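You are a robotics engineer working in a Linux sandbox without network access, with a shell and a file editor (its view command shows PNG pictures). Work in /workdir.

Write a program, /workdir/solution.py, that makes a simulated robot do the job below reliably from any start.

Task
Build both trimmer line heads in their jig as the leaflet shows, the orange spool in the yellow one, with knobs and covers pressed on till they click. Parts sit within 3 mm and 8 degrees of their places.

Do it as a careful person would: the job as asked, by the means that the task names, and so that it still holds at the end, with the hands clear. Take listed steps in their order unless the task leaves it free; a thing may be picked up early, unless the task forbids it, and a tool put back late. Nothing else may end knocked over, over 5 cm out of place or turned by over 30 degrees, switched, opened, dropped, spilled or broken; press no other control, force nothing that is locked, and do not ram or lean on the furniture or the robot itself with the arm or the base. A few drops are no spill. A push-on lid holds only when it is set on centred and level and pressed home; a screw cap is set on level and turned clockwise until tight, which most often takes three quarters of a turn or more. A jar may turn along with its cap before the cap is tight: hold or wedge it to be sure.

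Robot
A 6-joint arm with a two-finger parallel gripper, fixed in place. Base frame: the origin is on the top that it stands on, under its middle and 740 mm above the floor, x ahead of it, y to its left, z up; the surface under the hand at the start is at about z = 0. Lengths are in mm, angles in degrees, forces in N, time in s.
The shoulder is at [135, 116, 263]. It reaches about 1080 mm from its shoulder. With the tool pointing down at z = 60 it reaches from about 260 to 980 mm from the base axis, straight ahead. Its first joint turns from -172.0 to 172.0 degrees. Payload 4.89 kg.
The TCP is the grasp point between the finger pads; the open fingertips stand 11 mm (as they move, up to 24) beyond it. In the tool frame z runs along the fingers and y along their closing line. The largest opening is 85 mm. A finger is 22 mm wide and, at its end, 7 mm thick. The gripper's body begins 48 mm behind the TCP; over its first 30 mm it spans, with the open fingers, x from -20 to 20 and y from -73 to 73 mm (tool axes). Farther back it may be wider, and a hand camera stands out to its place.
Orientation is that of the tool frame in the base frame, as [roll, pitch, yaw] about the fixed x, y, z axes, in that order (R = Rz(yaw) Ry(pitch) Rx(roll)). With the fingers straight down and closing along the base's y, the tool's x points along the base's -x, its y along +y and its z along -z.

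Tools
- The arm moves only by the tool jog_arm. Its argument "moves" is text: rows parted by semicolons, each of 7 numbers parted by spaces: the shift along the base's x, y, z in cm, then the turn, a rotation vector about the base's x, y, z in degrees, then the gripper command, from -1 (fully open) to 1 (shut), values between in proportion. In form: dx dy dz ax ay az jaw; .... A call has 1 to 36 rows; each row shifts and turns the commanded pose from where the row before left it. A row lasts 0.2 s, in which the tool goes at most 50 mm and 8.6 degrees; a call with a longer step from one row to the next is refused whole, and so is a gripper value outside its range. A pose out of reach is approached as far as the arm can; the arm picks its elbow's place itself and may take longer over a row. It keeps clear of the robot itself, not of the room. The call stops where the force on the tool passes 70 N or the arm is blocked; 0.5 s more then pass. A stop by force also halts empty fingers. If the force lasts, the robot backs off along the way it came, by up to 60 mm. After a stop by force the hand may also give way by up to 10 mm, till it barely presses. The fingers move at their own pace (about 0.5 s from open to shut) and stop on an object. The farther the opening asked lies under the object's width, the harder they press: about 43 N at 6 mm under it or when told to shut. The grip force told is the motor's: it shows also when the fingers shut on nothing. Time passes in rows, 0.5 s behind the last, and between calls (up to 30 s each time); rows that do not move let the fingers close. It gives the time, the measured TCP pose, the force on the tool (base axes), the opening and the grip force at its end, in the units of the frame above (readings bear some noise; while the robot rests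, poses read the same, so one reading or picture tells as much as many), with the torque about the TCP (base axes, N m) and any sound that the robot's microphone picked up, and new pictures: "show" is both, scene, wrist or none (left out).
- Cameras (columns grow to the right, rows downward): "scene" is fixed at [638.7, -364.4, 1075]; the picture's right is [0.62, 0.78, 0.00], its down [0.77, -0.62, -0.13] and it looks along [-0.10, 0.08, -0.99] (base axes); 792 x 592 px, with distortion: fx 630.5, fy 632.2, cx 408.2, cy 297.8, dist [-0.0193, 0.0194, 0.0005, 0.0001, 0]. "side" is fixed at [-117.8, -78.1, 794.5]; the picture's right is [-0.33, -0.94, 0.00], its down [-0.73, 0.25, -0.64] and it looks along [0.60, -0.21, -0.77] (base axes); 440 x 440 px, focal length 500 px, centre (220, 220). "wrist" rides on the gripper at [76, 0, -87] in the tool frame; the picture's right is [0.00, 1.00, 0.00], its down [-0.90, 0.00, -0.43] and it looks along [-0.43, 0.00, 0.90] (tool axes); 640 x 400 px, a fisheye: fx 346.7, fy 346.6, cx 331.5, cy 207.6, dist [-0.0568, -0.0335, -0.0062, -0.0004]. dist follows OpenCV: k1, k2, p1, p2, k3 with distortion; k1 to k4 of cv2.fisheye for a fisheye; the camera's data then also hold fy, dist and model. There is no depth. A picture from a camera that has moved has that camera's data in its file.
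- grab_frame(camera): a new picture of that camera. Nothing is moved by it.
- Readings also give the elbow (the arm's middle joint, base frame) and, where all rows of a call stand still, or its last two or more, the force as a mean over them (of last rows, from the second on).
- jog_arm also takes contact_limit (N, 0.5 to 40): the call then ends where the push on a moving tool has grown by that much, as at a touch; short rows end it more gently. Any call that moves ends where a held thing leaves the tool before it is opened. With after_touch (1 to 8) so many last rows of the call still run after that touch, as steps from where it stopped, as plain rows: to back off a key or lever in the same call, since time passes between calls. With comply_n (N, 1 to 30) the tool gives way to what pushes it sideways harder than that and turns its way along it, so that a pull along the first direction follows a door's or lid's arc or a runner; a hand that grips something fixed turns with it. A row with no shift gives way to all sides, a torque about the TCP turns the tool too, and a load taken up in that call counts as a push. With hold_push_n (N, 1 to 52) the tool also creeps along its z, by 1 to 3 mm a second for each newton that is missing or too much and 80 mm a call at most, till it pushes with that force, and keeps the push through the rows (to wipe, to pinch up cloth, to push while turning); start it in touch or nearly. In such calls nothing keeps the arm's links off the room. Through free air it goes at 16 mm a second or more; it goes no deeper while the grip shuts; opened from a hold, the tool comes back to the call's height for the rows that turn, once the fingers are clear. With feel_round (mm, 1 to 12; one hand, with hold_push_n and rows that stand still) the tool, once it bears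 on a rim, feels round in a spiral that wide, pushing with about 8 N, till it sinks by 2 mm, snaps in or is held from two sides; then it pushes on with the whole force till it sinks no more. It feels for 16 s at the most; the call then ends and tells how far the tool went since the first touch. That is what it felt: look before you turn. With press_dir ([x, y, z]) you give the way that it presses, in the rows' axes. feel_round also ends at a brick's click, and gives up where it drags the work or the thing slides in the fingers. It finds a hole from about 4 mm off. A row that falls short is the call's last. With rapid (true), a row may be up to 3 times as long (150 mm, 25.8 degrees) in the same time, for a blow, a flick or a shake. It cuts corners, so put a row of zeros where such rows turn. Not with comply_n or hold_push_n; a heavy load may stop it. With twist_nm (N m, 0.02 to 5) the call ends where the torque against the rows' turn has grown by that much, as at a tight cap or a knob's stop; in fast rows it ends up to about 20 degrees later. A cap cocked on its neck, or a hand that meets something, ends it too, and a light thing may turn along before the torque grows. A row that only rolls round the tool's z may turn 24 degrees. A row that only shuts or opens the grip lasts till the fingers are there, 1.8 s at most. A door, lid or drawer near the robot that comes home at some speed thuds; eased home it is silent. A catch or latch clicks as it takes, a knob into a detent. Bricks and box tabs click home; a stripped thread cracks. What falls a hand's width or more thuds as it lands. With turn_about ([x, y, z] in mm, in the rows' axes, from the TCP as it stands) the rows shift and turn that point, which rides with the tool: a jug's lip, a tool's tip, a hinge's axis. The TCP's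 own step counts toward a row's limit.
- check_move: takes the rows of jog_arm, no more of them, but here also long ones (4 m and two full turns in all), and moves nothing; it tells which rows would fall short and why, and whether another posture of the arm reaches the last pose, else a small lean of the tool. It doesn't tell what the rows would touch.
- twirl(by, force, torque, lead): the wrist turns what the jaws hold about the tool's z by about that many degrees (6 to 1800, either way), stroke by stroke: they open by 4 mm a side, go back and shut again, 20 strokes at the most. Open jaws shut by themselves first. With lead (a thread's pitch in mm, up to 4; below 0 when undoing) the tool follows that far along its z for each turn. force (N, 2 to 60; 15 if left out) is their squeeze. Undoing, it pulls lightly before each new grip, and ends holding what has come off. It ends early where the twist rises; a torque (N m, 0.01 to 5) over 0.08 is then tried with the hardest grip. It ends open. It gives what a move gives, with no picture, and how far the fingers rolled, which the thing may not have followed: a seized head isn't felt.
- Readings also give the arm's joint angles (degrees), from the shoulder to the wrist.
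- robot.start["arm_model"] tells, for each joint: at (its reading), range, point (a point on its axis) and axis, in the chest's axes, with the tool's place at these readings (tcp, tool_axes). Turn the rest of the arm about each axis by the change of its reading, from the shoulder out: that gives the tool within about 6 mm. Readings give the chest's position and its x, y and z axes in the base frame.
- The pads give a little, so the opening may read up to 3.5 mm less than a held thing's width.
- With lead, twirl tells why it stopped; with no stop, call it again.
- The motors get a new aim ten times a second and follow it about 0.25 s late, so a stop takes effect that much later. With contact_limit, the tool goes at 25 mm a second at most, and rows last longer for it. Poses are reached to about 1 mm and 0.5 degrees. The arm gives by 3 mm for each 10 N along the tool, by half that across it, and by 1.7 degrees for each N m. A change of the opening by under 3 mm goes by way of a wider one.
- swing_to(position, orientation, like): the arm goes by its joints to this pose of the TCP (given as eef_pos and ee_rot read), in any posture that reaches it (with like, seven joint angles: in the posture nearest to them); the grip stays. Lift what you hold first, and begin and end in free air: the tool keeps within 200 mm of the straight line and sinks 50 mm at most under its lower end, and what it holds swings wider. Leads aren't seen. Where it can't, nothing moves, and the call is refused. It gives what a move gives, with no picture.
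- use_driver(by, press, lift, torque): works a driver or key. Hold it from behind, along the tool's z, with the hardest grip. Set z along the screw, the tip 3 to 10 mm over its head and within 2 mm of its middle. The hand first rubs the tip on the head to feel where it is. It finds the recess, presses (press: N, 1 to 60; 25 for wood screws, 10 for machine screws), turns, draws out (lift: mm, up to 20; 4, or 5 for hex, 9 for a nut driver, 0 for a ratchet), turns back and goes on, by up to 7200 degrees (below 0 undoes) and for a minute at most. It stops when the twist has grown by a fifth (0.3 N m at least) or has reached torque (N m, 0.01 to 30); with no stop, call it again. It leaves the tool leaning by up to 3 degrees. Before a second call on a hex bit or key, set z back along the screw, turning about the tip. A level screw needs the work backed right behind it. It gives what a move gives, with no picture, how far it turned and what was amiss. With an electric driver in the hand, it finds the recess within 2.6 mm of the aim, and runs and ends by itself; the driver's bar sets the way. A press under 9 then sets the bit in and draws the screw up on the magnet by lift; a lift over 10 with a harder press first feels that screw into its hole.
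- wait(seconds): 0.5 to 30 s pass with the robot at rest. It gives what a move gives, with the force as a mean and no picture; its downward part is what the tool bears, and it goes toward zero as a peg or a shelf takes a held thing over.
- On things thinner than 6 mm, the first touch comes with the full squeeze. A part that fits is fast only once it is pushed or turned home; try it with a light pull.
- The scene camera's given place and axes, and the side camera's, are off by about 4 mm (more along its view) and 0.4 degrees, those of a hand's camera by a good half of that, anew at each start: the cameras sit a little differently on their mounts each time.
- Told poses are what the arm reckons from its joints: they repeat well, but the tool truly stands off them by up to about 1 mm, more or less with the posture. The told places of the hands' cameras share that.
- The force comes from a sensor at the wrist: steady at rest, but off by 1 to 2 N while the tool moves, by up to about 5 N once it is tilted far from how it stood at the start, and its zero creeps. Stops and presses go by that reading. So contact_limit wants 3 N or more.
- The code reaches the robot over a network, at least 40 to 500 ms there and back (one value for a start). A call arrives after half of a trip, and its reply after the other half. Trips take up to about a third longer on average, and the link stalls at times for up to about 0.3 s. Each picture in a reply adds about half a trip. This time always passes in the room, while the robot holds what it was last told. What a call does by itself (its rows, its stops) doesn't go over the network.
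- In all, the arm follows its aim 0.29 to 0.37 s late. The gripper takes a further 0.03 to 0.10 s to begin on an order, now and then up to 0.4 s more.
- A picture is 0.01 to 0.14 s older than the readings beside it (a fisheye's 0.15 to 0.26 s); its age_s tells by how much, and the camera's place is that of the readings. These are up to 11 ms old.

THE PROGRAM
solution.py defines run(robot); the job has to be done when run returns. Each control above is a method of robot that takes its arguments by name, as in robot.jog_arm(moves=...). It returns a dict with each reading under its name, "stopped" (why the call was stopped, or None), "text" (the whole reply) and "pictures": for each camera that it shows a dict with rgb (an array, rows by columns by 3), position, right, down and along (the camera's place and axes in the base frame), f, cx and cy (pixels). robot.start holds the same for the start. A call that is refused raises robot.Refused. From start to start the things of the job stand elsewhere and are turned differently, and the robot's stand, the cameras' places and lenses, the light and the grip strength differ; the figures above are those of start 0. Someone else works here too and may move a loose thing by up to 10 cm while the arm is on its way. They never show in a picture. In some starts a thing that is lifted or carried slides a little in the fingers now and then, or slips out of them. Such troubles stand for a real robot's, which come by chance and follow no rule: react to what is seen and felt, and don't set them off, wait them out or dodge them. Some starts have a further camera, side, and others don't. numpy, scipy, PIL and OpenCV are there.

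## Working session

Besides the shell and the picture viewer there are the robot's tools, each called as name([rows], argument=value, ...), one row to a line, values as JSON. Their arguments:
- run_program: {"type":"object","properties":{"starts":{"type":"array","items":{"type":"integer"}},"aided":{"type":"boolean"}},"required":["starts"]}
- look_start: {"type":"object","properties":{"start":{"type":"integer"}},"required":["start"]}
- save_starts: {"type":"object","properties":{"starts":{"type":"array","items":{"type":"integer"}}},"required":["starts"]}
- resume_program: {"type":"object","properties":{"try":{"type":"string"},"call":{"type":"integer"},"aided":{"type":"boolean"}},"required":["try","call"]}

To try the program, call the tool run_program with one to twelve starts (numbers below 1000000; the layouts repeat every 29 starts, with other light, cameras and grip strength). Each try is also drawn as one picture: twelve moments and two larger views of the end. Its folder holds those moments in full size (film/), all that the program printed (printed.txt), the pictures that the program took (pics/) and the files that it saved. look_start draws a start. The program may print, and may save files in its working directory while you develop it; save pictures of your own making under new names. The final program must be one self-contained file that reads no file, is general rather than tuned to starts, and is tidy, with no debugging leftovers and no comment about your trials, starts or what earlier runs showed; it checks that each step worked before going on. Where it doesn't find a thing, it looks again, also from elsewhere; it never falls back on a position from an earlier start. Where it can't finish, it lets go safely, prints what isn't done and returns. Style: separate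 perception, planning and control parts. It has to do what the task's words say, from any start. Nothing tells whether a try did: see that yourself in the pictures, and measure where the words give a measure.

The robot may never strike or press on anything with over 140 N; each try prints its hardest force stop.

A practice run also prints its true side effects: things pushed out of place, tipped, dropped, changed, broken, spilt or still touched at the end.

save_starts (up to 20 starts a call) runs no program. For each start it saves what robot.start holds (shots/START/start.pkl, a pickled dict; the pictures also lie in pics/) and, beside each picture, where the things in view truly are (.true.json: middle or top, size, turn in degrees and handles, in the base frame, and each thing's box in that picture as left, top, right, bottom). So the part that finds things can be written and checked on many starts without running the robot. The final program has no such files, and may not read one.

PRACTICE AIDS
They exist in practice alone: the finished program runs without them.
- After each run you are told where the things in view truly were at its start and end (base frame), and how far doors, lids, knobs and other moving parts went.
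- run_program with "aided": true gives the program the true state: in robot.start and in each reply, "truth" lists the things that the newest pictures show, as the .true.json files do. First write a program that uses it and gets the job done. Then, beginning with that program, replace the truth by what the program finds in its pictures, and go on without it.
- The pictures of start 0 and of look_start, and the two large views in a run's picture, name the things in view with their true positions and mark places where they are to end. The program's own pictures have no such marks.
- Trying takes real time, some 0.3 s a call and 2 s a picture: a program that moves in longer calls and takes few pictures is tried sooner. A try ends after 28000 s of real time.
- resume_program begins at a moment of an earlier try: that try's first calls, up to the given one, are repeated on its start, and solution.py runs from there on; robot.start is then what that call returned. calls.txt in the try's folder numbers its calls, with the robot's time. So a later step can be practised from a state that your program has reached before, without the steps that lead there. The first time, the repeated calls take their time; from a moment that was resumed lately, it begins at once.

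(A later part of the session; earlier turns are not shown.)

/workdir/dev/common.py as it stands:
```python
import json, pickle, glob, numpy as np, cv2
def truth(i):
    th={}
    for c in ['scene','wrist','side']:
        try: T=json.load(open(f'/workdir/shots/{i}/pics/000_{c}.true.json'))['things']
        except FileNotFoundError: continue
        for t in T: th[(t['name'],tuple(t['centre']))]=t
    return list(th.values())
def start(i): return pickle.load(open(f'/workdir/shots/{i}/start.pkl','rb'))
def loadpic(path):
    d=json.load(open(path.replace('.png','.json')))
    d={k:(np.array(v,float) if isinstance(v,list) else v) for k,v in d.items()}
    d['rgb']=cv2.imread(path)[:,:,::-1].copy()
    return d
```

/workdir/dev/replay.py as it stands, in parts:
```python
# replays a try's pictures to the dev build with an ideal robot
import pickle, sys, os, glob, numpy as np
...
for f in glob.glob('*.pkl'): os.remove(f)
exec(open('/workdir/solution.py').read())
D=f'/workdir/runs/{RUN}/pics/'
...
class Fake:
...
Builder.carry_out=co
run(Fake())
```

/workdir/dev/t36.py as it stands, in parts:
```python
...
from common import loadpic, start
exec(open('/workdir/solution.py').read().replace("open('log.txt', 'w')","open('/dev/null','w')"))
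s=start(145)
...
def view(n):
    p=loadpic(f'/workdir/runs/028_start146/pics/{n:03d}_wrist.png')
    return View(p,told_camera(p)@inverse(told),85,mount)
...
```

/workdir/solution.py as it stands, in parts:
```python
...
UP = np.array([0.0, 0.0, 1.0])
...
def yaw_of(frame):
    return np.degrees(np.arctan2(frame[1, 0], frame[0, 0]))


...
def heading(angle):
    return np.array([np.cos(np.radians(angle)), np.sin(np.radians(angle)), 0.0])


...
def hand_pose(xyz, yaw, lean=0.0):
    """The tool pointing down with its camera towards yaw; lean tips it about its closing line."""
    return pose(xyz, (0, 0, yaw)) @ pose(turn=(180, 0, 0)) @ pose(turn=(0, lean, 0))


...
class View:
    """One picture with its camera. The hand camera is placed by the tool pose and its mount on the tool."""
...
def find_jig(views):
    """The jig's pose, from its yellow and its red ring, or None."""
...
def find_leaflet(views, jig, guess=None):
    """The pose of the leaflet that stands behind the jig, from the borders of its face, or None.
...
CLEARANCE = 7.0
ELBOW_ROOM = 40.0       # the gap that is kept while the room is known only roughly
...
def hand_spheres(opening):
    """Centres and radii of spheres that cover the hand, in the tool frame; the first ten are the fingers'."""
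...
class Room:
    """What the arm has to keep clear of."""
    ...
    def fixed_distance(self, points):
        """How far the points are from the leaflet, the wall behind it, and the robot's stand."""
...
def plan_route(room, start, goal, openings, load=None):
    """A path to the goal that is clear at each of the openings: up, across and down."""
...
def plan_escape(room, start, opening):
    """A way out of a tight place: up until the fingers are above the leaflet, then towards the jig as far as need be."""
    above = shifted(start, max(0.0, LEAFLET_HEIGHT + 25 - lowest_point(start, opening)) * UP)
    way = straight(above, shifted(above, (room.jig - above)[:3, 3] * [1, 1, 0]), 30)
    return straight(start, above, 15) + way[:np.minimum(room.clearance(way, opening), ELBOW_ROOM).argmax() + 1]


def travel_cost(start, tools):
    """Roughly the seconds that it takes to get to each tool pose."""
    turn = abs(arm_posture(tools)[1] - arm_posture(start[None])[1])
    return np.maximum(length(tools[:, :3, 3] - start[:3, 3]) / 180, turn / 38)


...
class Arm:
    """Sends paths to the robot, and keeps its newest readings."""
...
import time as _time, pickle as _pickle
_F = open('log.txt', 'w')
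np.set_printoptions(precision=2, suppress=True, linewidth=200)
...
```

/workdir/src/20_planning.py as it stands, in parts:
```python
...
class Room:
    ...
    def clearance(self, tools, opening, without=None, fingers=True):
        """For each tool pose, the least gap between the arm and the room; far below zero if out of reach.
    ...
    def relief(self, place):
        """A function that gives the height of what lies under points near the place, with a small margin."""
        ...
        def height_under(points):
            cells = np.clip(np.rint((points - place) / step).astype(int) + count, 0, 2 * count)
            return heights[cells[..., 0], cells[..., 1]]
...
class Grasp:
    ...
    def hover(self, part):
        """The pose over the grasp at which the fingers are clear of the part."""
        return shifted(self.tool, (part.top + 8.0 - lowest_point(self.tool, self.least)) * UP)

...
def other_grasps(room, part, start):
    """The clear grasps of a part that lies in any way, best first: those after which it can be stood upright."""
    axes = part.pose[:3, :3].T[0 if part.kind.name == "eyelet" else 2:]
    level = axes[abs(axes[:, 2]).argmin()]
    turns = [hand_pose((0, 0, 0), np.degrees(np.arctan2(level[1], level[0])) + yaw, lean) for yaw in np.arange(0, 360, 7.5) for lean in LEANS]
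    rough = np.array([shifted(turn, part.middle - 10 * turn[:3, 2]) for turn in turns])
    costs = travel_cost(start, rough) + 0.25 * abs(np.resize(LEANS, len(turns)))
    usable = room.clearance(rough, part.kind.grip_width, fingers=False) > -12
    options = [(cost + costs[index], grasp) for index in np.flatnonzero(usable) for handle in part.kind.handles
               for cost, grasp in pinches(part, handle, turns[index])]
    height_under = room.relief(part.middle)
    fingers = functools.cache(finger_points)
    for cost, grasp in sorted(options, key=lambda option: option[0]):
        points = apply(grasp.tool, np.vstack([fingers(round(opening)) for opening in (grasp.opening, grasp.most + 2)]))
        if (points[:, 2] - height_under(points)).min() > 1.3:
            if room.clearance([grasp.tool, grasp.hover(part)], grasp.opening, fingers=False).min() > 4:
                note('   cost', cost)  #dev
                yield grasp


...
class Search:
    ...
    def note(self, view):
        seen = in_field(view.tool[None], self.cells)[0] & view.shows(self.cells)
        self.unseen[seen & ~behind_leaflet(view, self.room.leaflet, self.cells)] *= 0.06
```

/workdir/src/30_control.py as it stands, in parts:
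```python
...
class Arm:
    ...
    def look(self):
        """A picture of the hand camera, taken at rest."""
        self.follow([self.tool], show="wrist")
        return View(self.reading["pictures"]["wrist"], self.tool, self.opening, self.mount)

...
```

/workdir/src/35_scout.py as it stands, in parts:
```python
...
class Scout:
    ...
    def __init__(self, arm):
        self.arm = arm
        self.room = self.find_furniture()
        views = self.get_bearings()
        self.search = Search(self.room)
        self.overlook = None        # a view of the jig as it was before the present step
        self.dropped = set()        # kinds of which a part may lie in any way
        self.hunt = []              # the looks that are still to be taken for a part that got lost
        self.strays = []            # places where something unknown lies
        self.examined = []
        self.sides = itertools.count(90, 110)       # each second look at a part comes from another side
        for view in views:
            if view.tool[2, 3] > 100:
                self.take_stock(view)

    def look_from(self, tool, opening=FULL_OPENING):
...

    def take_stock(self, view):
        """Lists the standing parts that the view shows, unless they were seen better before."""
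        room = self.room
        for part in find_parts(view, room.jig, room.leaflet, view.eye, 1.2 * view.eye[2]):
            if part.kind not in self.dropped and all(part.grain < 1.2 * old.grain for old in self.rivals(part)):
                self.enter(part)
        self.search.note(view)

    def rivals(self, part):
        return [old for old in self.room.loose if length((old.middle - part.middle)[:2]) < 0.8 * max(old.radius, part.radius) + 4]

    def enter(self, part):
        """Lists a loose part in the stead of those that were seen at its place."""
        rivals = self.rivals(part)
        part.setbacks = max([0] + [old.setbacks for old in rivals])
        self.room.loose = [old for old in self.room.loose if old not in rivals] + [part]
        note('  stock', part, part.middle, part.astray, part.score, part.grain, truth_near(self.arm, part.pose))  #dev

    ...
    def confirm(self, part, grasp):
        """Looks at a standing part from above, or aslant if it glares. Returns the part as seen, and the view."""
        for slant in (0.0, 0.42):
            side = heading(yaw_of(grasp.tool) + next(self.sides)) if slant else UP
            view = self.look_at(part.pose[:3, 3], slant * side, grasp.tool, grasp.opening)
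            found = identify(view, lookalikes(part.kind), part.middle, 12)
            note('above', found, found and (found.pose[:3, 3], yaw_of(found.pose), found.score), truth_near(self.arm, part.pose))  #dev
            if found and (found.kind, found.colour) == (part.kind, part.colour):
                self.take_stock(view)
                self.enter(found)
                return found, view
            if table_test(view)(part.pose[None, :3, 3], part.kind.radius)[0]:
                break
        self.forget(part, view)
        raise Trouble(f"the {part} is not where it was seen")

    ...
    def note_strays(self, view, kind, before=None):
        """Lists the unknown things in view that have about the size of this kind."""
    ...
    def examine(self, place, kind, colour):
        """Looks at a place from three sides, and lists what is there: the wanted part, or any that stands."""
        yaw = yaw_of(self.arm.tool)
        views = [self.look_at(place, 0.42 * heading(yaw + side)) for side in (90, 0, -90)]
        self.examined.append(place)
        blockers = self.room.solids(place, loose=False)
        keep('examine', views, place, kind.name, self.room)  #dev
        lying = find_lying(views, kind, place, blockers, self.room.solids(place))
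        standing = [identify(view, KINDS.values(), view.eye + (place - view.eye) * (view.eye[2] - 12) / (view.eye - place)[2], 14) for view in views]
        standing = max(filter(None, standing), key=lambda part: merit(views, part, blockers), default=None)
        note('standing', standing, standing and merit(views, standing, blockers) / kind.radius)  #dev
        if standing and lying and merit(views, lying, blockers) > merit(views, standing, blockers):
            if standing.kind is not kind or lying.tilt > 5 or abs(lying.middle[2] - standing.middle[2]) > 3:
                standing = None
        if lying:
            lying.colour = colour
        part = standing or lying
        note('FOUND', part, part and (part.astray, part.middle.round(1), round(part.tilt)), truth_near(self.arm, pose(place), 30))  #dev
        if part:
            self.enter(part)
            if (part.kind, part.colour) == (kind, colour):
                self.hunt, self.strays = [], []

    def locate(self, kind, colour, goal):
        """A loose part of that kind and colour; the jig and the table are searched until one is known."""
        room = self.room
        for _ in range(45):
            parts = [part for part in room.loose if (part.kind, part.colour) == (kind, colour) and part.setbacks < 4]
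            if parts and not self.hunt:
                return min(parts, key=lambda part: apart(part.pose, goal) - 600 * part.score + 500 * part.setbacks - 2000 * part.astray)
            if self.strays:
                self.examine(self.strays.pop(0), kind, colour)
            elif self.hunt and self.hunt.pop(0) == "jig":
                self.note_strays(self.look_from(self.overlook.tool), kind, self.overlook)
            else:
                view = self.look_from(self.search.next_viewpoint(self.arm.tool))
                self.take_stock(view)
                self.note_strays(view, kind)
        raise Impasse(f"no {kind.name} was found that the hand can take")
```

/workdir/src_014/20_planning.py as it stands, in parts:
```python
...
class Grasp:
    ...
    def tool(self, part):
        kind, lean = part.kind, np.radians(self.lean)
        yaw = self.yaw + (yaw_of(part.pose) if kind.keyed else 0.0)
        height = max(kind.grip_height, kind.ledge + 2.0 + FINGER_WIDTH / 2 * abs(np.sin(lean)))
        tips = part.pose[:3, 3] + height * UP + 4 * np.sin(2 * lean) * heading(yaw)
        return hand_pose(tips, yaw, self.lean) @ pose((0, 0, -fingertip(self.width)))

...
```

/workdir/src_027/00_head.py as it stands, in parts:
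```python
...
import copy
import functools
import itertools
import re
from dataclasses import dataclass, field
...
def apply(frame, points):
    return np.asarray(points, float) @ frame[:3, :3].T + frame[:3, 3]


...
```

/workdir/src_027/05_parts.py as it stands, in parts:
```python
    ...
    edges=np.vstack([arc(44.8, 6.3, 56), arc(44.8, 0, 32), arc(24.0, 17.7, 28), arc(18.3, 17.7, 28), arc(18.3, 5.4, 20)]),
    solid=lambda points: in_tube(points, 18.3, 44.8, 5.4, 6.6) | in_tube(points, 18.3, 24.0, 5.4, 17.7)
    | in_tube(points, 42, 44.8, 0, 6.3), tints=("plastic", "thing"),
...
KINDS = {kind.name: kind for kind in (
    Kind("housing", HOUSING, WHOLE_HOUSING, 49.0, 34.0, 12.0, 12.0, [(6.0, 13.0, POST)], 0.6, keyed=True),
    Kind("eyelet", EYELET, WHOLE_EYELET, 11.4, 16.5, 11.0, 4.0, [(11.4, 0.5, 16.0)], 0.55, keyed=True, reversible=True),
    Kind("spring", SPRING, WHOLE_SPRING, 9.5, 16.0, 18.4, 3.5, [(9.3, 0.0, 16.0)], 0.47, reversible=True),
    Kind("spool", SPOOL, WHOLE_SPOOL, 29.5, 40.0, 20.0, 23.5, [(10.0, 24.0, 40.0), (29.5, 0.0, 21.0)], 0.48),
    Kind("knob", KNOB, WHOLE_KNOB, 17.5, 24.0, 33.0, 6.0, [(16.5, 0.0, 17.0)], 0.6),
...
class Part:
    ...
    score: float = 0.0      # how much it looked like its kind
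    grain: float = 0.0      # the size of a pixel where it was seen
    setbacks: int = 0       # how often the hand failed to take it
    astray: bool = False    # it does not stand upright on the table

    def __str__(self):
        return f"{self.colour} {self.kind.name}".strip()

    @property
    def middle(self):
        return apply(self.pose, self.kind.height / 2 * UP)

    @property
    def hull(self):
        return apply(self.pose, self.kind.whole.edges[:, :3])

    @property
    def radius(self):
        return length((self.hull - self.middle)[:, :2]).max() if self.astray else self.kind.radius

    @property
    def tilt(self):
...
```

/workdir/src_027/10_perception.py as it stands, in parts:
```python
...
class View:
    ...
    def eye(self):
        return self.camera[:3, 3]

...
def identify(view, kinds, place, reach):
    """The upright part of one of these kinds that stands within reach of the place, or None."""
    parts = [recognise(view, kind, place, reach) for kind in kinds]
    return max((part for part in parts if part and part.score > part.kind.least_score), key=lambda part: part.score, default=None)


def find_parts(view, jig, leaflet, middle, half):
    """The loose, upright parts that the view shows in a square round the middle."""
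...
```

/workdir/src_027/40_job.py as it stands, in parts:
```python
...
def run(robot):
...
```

```bash
cd /workdir/dev; python3 - <<'E'
s=open('replay.py').read()
s=s.replace("run(Fake())","Builder.has_slid=lambda s,v: False\nBuilder.is_home=lambda s,step,p: (step.kind.name=='housing' and s.arm.look(),True)[1]\nrun(Fake())")
open('replay.py','w').write(s)
E
timeout 550 python3 replay.py 028_start146 2>&1 | sed 's/np.float64//g' | cut -c1-200 | head -24
```

```text
yellow housing of the yellow head [('yellow housing', [681.0, -134.0], (1.02)), ('red housing', [373.0, -148.0], (1.04)), ('yellow cover', [516.0, -117.0], (1.0)), ('red cover', [464.0, -426.0], (0.81
red housing of the red head [('red housing', [373.0, -148.0], (1.04)), ('red cover', [464.0, -426.0], (0.81)), ('yellow cover', [515.0, -118.0], (0.74))] set()
eyelet of the yellow head [('red cover', [464.0, -426.0], (0.81)), ('yellow cover', [515.0, -118.0], (0.71))] set()
eyelet of the yellow head [('yellow cover', [515.0, -118.0], (0.71)), ('red cover', [464.0, -427.0], (0.7))] set()
eyelet of the red head [('yellow cover', [515.0, -118.0], (0.71)), ('red cover', [463.0, -427.0], (0.7))] set()
eyelet of the red head [('yellow cover', [515.0, -118.0], (0.71)), ('red cover', [463.0, -427.0], (0.7))] set()
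spring of the yellow head [('yellow cover', [515.0, -118.0], (0.71)), ('red cover', [463.0, -427.0], (0.7))] set()
spring of the red head [('yellow cover', [515.0, -118.0], (0.71)), ('red cover', [463.0, -427.0], (0.7))] set()
orange spool of the yellow head [('red cover', [463.0, -427.0], (0.7)), ('yellow cover', [516.0, -118.0], (0.81))] set()
green spool of the red head [('red cover', [463.0, -427.0], (0.7)), ('yellow cover', [516.0, -118.0], (0.81))] set()
knob of the yellow head [('yellow cover', [516.0, -118.0], (0.81)), ('red housing', [436.0, -418.0], (0.76))] set()
knob of the red head [('yellow cover', [516.0, -118.0], (0.81)), ('red housing', [436.0, -418.0], (0.76))] set()
yellow cover of the yellow head [('yellow cover', [516.0, -118.0], (0.81)), ('red housing', [436.0, -418.0], (0.76))] set()
Trying again with the yellow cover of the yellow head: the yellow cover has moved.
red cover of the red head [('red housing', [436.0, -418.0], (0.76))] set()
diverged at 434_wrist.png 233 [ 870. -458.  185.] [ 711. -539.  185.]
Traceback (most recent call last):
  File "/workdir/dev/replay.py", line 39, in <module>
    run(Fake())
    ~~~^^^^^^^^
  File "<string>", line 1875, in run
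  File "/workdir/dev/replay.py", line 35, in co
    def co(self,step): print(step,[(str(p),p.middle[:2].round().tolist(),round(p.grain,2)) for p in self.room.loose if p.kind.radius>40 or length(p.middle[:2]-(464,-427))<80],self.scout.dropped,flush=
                                                                                                                                                                                                        
```

```bash
cd /workdir; grep "stock red housing" /tmp/rp/log.txt | tail -2; python3 - <<'E'
def sub(p,old,new):
    s=open(p).read(); assert old in s,(p,old); open(p,'w').write(s.replace(old,new))
p='src/35_scout.py'
sub(p,'''    def take_stock(self, view):
        """Lists the standing parts that the view shows, unless they were seen better before."""
        room = self.room
        for part in find_parts(view, room.jig, room.leaflet, view.eye, 1.2 * view.eye[2]):
            if part.kind not in self.dropped and all(part.grain < 1.2 * old.grain for old in self.rivals(part)):
                self.enter(part)
''','''    def take_stock(self, view, wanted=None):
        """Lists the standing parts that the view shows: the wanted sort, and any whose place was not seen better before."""
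        room = self.room
        for part in find_parts(view, room.jig, room.leaflet, view.eye, 1.2 * view.eye[2]):
            is_news = all(part.grain < 1.2 * old.grain if old.sort == part.sort else part.score > old.score or part.sort == wanted
                          for old in self.rivals(part))
            if is_news and part.kind not in self.dropped:
                self.enter(part)
''')
sub(p,"if found and (found.kind, found.colour) == (part.kind, part.colour):","if found and found.sort == part.sort:")
sub(p,"if (part.kind, part.colour) == (kind, colour):","if part.sort == (kind, colour):")
sub(p,"if (part.kind, part.colour) == (kind, colour) and part.setbacks < 4]","if part.sort == (kind, colour) and part.setbacks < 4]")
sub(p,'''                self.take_stock(view)
                self.note_strays(view, kind)''','''                self.take_stock(view, wanted=(kind, colour))
                self.note_strays(view, kind)''')
sub(p,'''        standing = [identify(view, KINDS.values(), view.eye + (place - view.eye) * (view.eye[2] - 12) / (view.eye - place)[2], 14) for view in views]
''','''        standing = [identify(view, KINDS.values(), view.eye + (spot - view.eye) * (view.eye[2] - 12) / (view.eye - spot)[2], 14)
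                    for spot in ([place, lying.middle] if lying else [place]) for view in views]
''')
sub('src/05_parts.py','''    @property
    def middle(self):''','''    @property
    def sort(self):
        return self.kind, self.colour

    @property
    def middle(self):''')
p='src/20_planning.py'
sub(p,'''    for cost, grasp in sorted(options, key=lambda option: option[0]):
        points = apply(grasp.tool, np.vstack([fingers(round(opening)) for opening in (grasp.opening, grasp.most + 2)]))
        if (points[:, 2] - height_under(points)).min() > 1.3:
            if room.clearance([grasp.tool, grasp.hover(part)], grasp.opening, fingers=False).min() > 4:
                note('   cost', cost)  #dev
                yield grasp
''','''    queue = sorted((cost, index, False) for index, (cost, _) in enumerate(options))
    while queue:
        cost, index, checked = heapq.heappop(queue)
        grasp = options[index][1]
        if not checked:                 # little room under the fingers puts a grasp back in the queue
            points = apply(grasp.tool, np.vstack([fingers(round(opening)) for opening in (grasp.opening, grasp.most + 2)]))
            gap = (points[:, 2] - height_under(points)).min()
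            if gap > 1.3:
                heapq.heappush(queue, (cost + 9 * max(2.8 - gap, 0), index, True))
        elif room.clearance([grasp.tool, grasp.hover(part)], grasp.opening, fingers=False).min() > 4:
            note('   cost', cost)  #dev
            yield grasp
''')
sub('src/00_head.py',"import functools\n","import functools\nimport heapq\n")
E
dev/build.sh dev; cd dev; cat > t38.py <<'E'
# first leaning grasp for parts lying in typical ways: old against new
import numpy as np, time
def load(src):
    g={}; exec(''.join(l for f in sorted(__import__('glob').glob(src+'/*.py')) for l in open(f) if not l.rstrip().endswith('#dev')),g); return g
for g in (load('/workdir/src_027'),load('/workdir/src')):
    pose,upright,K=g['pose'],g['upright'],g['KINDS']; print('----')
    for name,turn,xy in [('knob',0,(171.4,-224.4)),('spool',0,(201,-135)),('cover',0,(450,-200)),('housing',0,(450,-200)),('eyelet',0,(450,-200)),('spring',0,(450,-200)),('spring',90,(450,-200)),('eyelet',90,(450,-200)),('eyelet',-90,(450,-200)),('knob',90,(450,-200)),('spool',90,(450,-200)),('spool',125,(450,-200)),('cover',12,(450,-200)),('knob',180,(450,-200))]:
        room=g['Room'](upright(300,-350,0,90),upright(530,-420,0,-90))
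        p=g['Part'](K[name],'',upright(*xy,0,20)@pose(turn=(turn,0,0) if turn>=0 else (0,90,0)),astray=True); p.pose[2,3]-=p.hull[:,2].min(); room.loose=[p]
        t=time.time(); gr=next(g['other_grasps'](room,p,g['hand_pose']((300,-350,185),180)),None)
        pts=g['apply'](gr.tool,np.vstack([g['finger_points'](round(o)) for o in (gr.opening,gr.most+2)])) if gr else 0
        print(name,turn,gr and ((gr.tool[:3,3]-p.middle).round(1).tolist(),'lean',round(np.degrees(np.arcsin(gr.tool[2,0]))),int(gr.release_lean),bool(gr.rights_it),'gap',round((pts[:,2]-room.relief(p.middle)(pts)).min().item(),1)),round(time.time()-t,1))
E
python3 t38.py
```

```text
  stock red housing [ 372.77 -149.23   17.  ] False 0.80 0.57 []
  stock red housing [ 435.94 -417.69   17.  ] False 0.63 0.76 []
1914 solution.py
----
knob 0 ([5.1, -5.1, 14.2], 'lean', 13, 13, True, 'gap', 1.5) 1.6
spool 0 ([3.2, -4.2, 29.7], 'lean', 26, 26, True, 'gap', 2.4) 2.1
cover 0 ([0.0, 0.0, 20.8], 'lean', 0, 0, True, 'gap', 9.7) 3.6
housing 0 ([0.0, 0.0, 21.8], 'lean', 0, 0, True, 'gap', 10.4) 4.0
eyelet 0 ([0.0, 0.0, 18.2], 'lean', 0, 0, True, 'gap', 1.8) 3.6
spring 0 ([0.0, 0.0, 18.3], 'lean', 0, 0, True, 'gap', 1.7) 3.6
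spring 90 ([-3.7, 10.1, 18.6], 'lean', -22, 57, True, 'gap', 1.4) 3.3
eyelet 90 ([-3.7, 10.1, 18.7], 'lean', -22, 57, True, 'gap', 1.7) 3.4
eyelet -90 ([-8.5, -3.1, 22.5], 'lean', -22, 57, True, 'gap', 1.6) 4.1
knob 90 ([4.0, -11.0, 8.8], 'lean', 50, -33, True, 'gap', 2.2) 4.1
spool 90 ([8.6, -23.7, 14.9], 'lean', -33, 57, True, 'gap', 18.3) 8.8
spool 125 ([0.6, -1.7, 20.2], 'lean', -33, 57, False, 'gap', 24.0) 7.2
cover 12 ([1.3, -3.6, 20.7], 'lean', 0, -11, True, 'gap', 1.4) 3.7
knob 180 ([-7.0, -6.4, 18.0], 'lean', -33, 57, False, 'gap', 4.9) 3.6
----
knob 0 ([5.3, -5.3, 15.6], 'lean', 13, 13, True, 'gap', 3.0) 1.8
spool 0 ([3.5, -2.0, 30.0], 'lean', -22, -22, True, 'gap', 2.8) 2.1
cover 0 ([0.0, 0.0, 20.8], 'lean', 0, 0, True, 'gap', 9.7) 3.6
housing 0 ([0.0, 0.0, 21.8], 'lean', 0, 0, True, 'gap', 10.4) 4.0
eyelet 0 ([0.0, 0.0, 19.7], 'lean', 0, 0, True, 'gap', 3.3) 3.9
spring 0 ([0.0, 0.0, 19.8], 'lean', 0, 0, True, 'gap', 3.2) 3.9
spring 90 ([-3.9, 10.6, 20.0], 'lean', -22, 57, True, 'gap', 2.8) 3.5
eyelet 90 ([-2.7, 7.5, 19.8], 'lean', -22, 57, True, 'gap', 2.8) 3.6
eyelet -90 ([-9.2, -3.4, 24.3], 'lean', -22, 57, True, 'gap', 3.4) 4.1
knob 90 ([4.4, -12.1, 9.8], 'lean', 50, -33, True, 'gap', 3.1) 4.3
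spool 90 ([8.6, -23.7, 14.9], 'lean', -33, 57, True, 'gap', 18.3) 7.3
spool 125 ([0.6, -1.7, 20.2], 'lean', -33, 57, False, 'gap', 24.0) 7.2
cover 12 ([1.3, -3.6, 22.2], 'lean', 0, -11, True, 'gap', 2.9) 3.8
knob 180 ([-7.0, -6.4, 18.0], 'lean', -33, 57, False, 'gap', 4.9) 3.7
```

```bash
cd /workdir; sed -i 's/in_tube(points, 18.3, 44.8, 5.4, 6.6)/in_tube(points, 18.3, 44.8, 4.9, 6.6)/' src/05_parts.py; dev/build.sh dev; cd dev; python3 t38.py | grep cover; timeout 400 python3 replay.py 028_start146 2>&1 | sed 's/np.float64//g' | cut -c1-200 | sed -n 10,17p; cat > t39.py <<'E'
# is there a way from any start pose to the first look and round the calibration poses?
import pickle, numpy as np
from common import truth, start
exec(open('/workdir/solution.py').read().replace("open('log.txt', 'w')","open('/dev/null','w')"))
rng=np.random.default_rng(0); bad=0; n=0; esc=0
for i in range(29):
    s=start(i); R=type('R',(),{'start':s}); arm=Arm(R)
    views=[View(p, arm.tool if k=='wrist' else None, arm.opening) for k,p in s['pictures'].items()]
    jig=find_jig(views); lf=None if jig is None else find_leaflet(views,jig)
    if lf is None: print(i,'no furniture at once'); continue
    room=Room(jig,lf)
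    for _ in range(60):
        t=hand_pose(rng.uniform(400,820)*heading(rng.uniform(-125,25))+rng.uniform(215,350)*UP,180)
        c,r=hand_spheres(85)
        if (room.fixed_distance(apply(t,c))-r).min()<-55: continue
        n+=1; t0=t
        if room.clearance([t],85)[0]<ELBOW_ROOM:
            esc+=1; way=plan_escape(room,t,85); t=way[-1]
        tools=np.array([hand_pose(apply(jig,(0,0,170)-30*heading(y)),yaw_of(jig)+y) for y in range(0,360,45)]); tools=tools[room.clearance(tools,85)>CLEARANCE]
        try: plan_route(room,t,tools[travel_cost(t,tools).argmin()],(85,))
        except Trouble: bad+=1; print(i,t0[:3,3].round(),t[:3,3].round(),room.clearance([t0,t],85).round())
print(n,esc,bad)
E
python3 t39.py | tail -20
```

```text
1914 solution.py
cover 0 ([0.0, 0.0, 20.8], 'lean', 0, 0, True, 'gap', 9.7) 3.4
cover 12 ([1.3, -3.6, 20.7], 'lean', 0, -11, True, 'gap', 1.4) 3.8
cover 0 ([0.0, 0.0, 20.8], 'lean', 0, 0, True, 'gap', 3.2) 3.7
cover 12 ([1.3, -3.6, 22.2], 'lean', 0, -11, True, 'gap', 2.9) 3.9
green spool of the red head [('red cover', [463.0, -427.0], (0.7)), ('yellow cover', [516.0, -118.0], (0.81))] set()
knob of the yellow head [('red cover', [463.0, -427.0], (0.7)), ('yellow cover', [516.0, -118.0], (0.81))] set()
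knob of the red head [('red cover', [463.0, -427.0], (0.7)), ('yellow cover', [516.0, -118.0], (0.81))] set()
yellow cover of the yellow head [('red cover', [463.0, -427.0], (0.7)), ('yellow cover', [516.0, -118.0], (0.81))] set()
Trying again with the yellow cover of the yellow head: the yellow cover has moved.
red cover of the red head [('red cover', [463.0, -427.0], (0.7))] set()
diverged at 406_wrist.png 412 [ 477. -482.   94.] [ 148. -538.  185.]
diverged at 413_wrist.png 407 [ 442. -500.   93.] [ 549. -218.  185.]
1542 546 0
```

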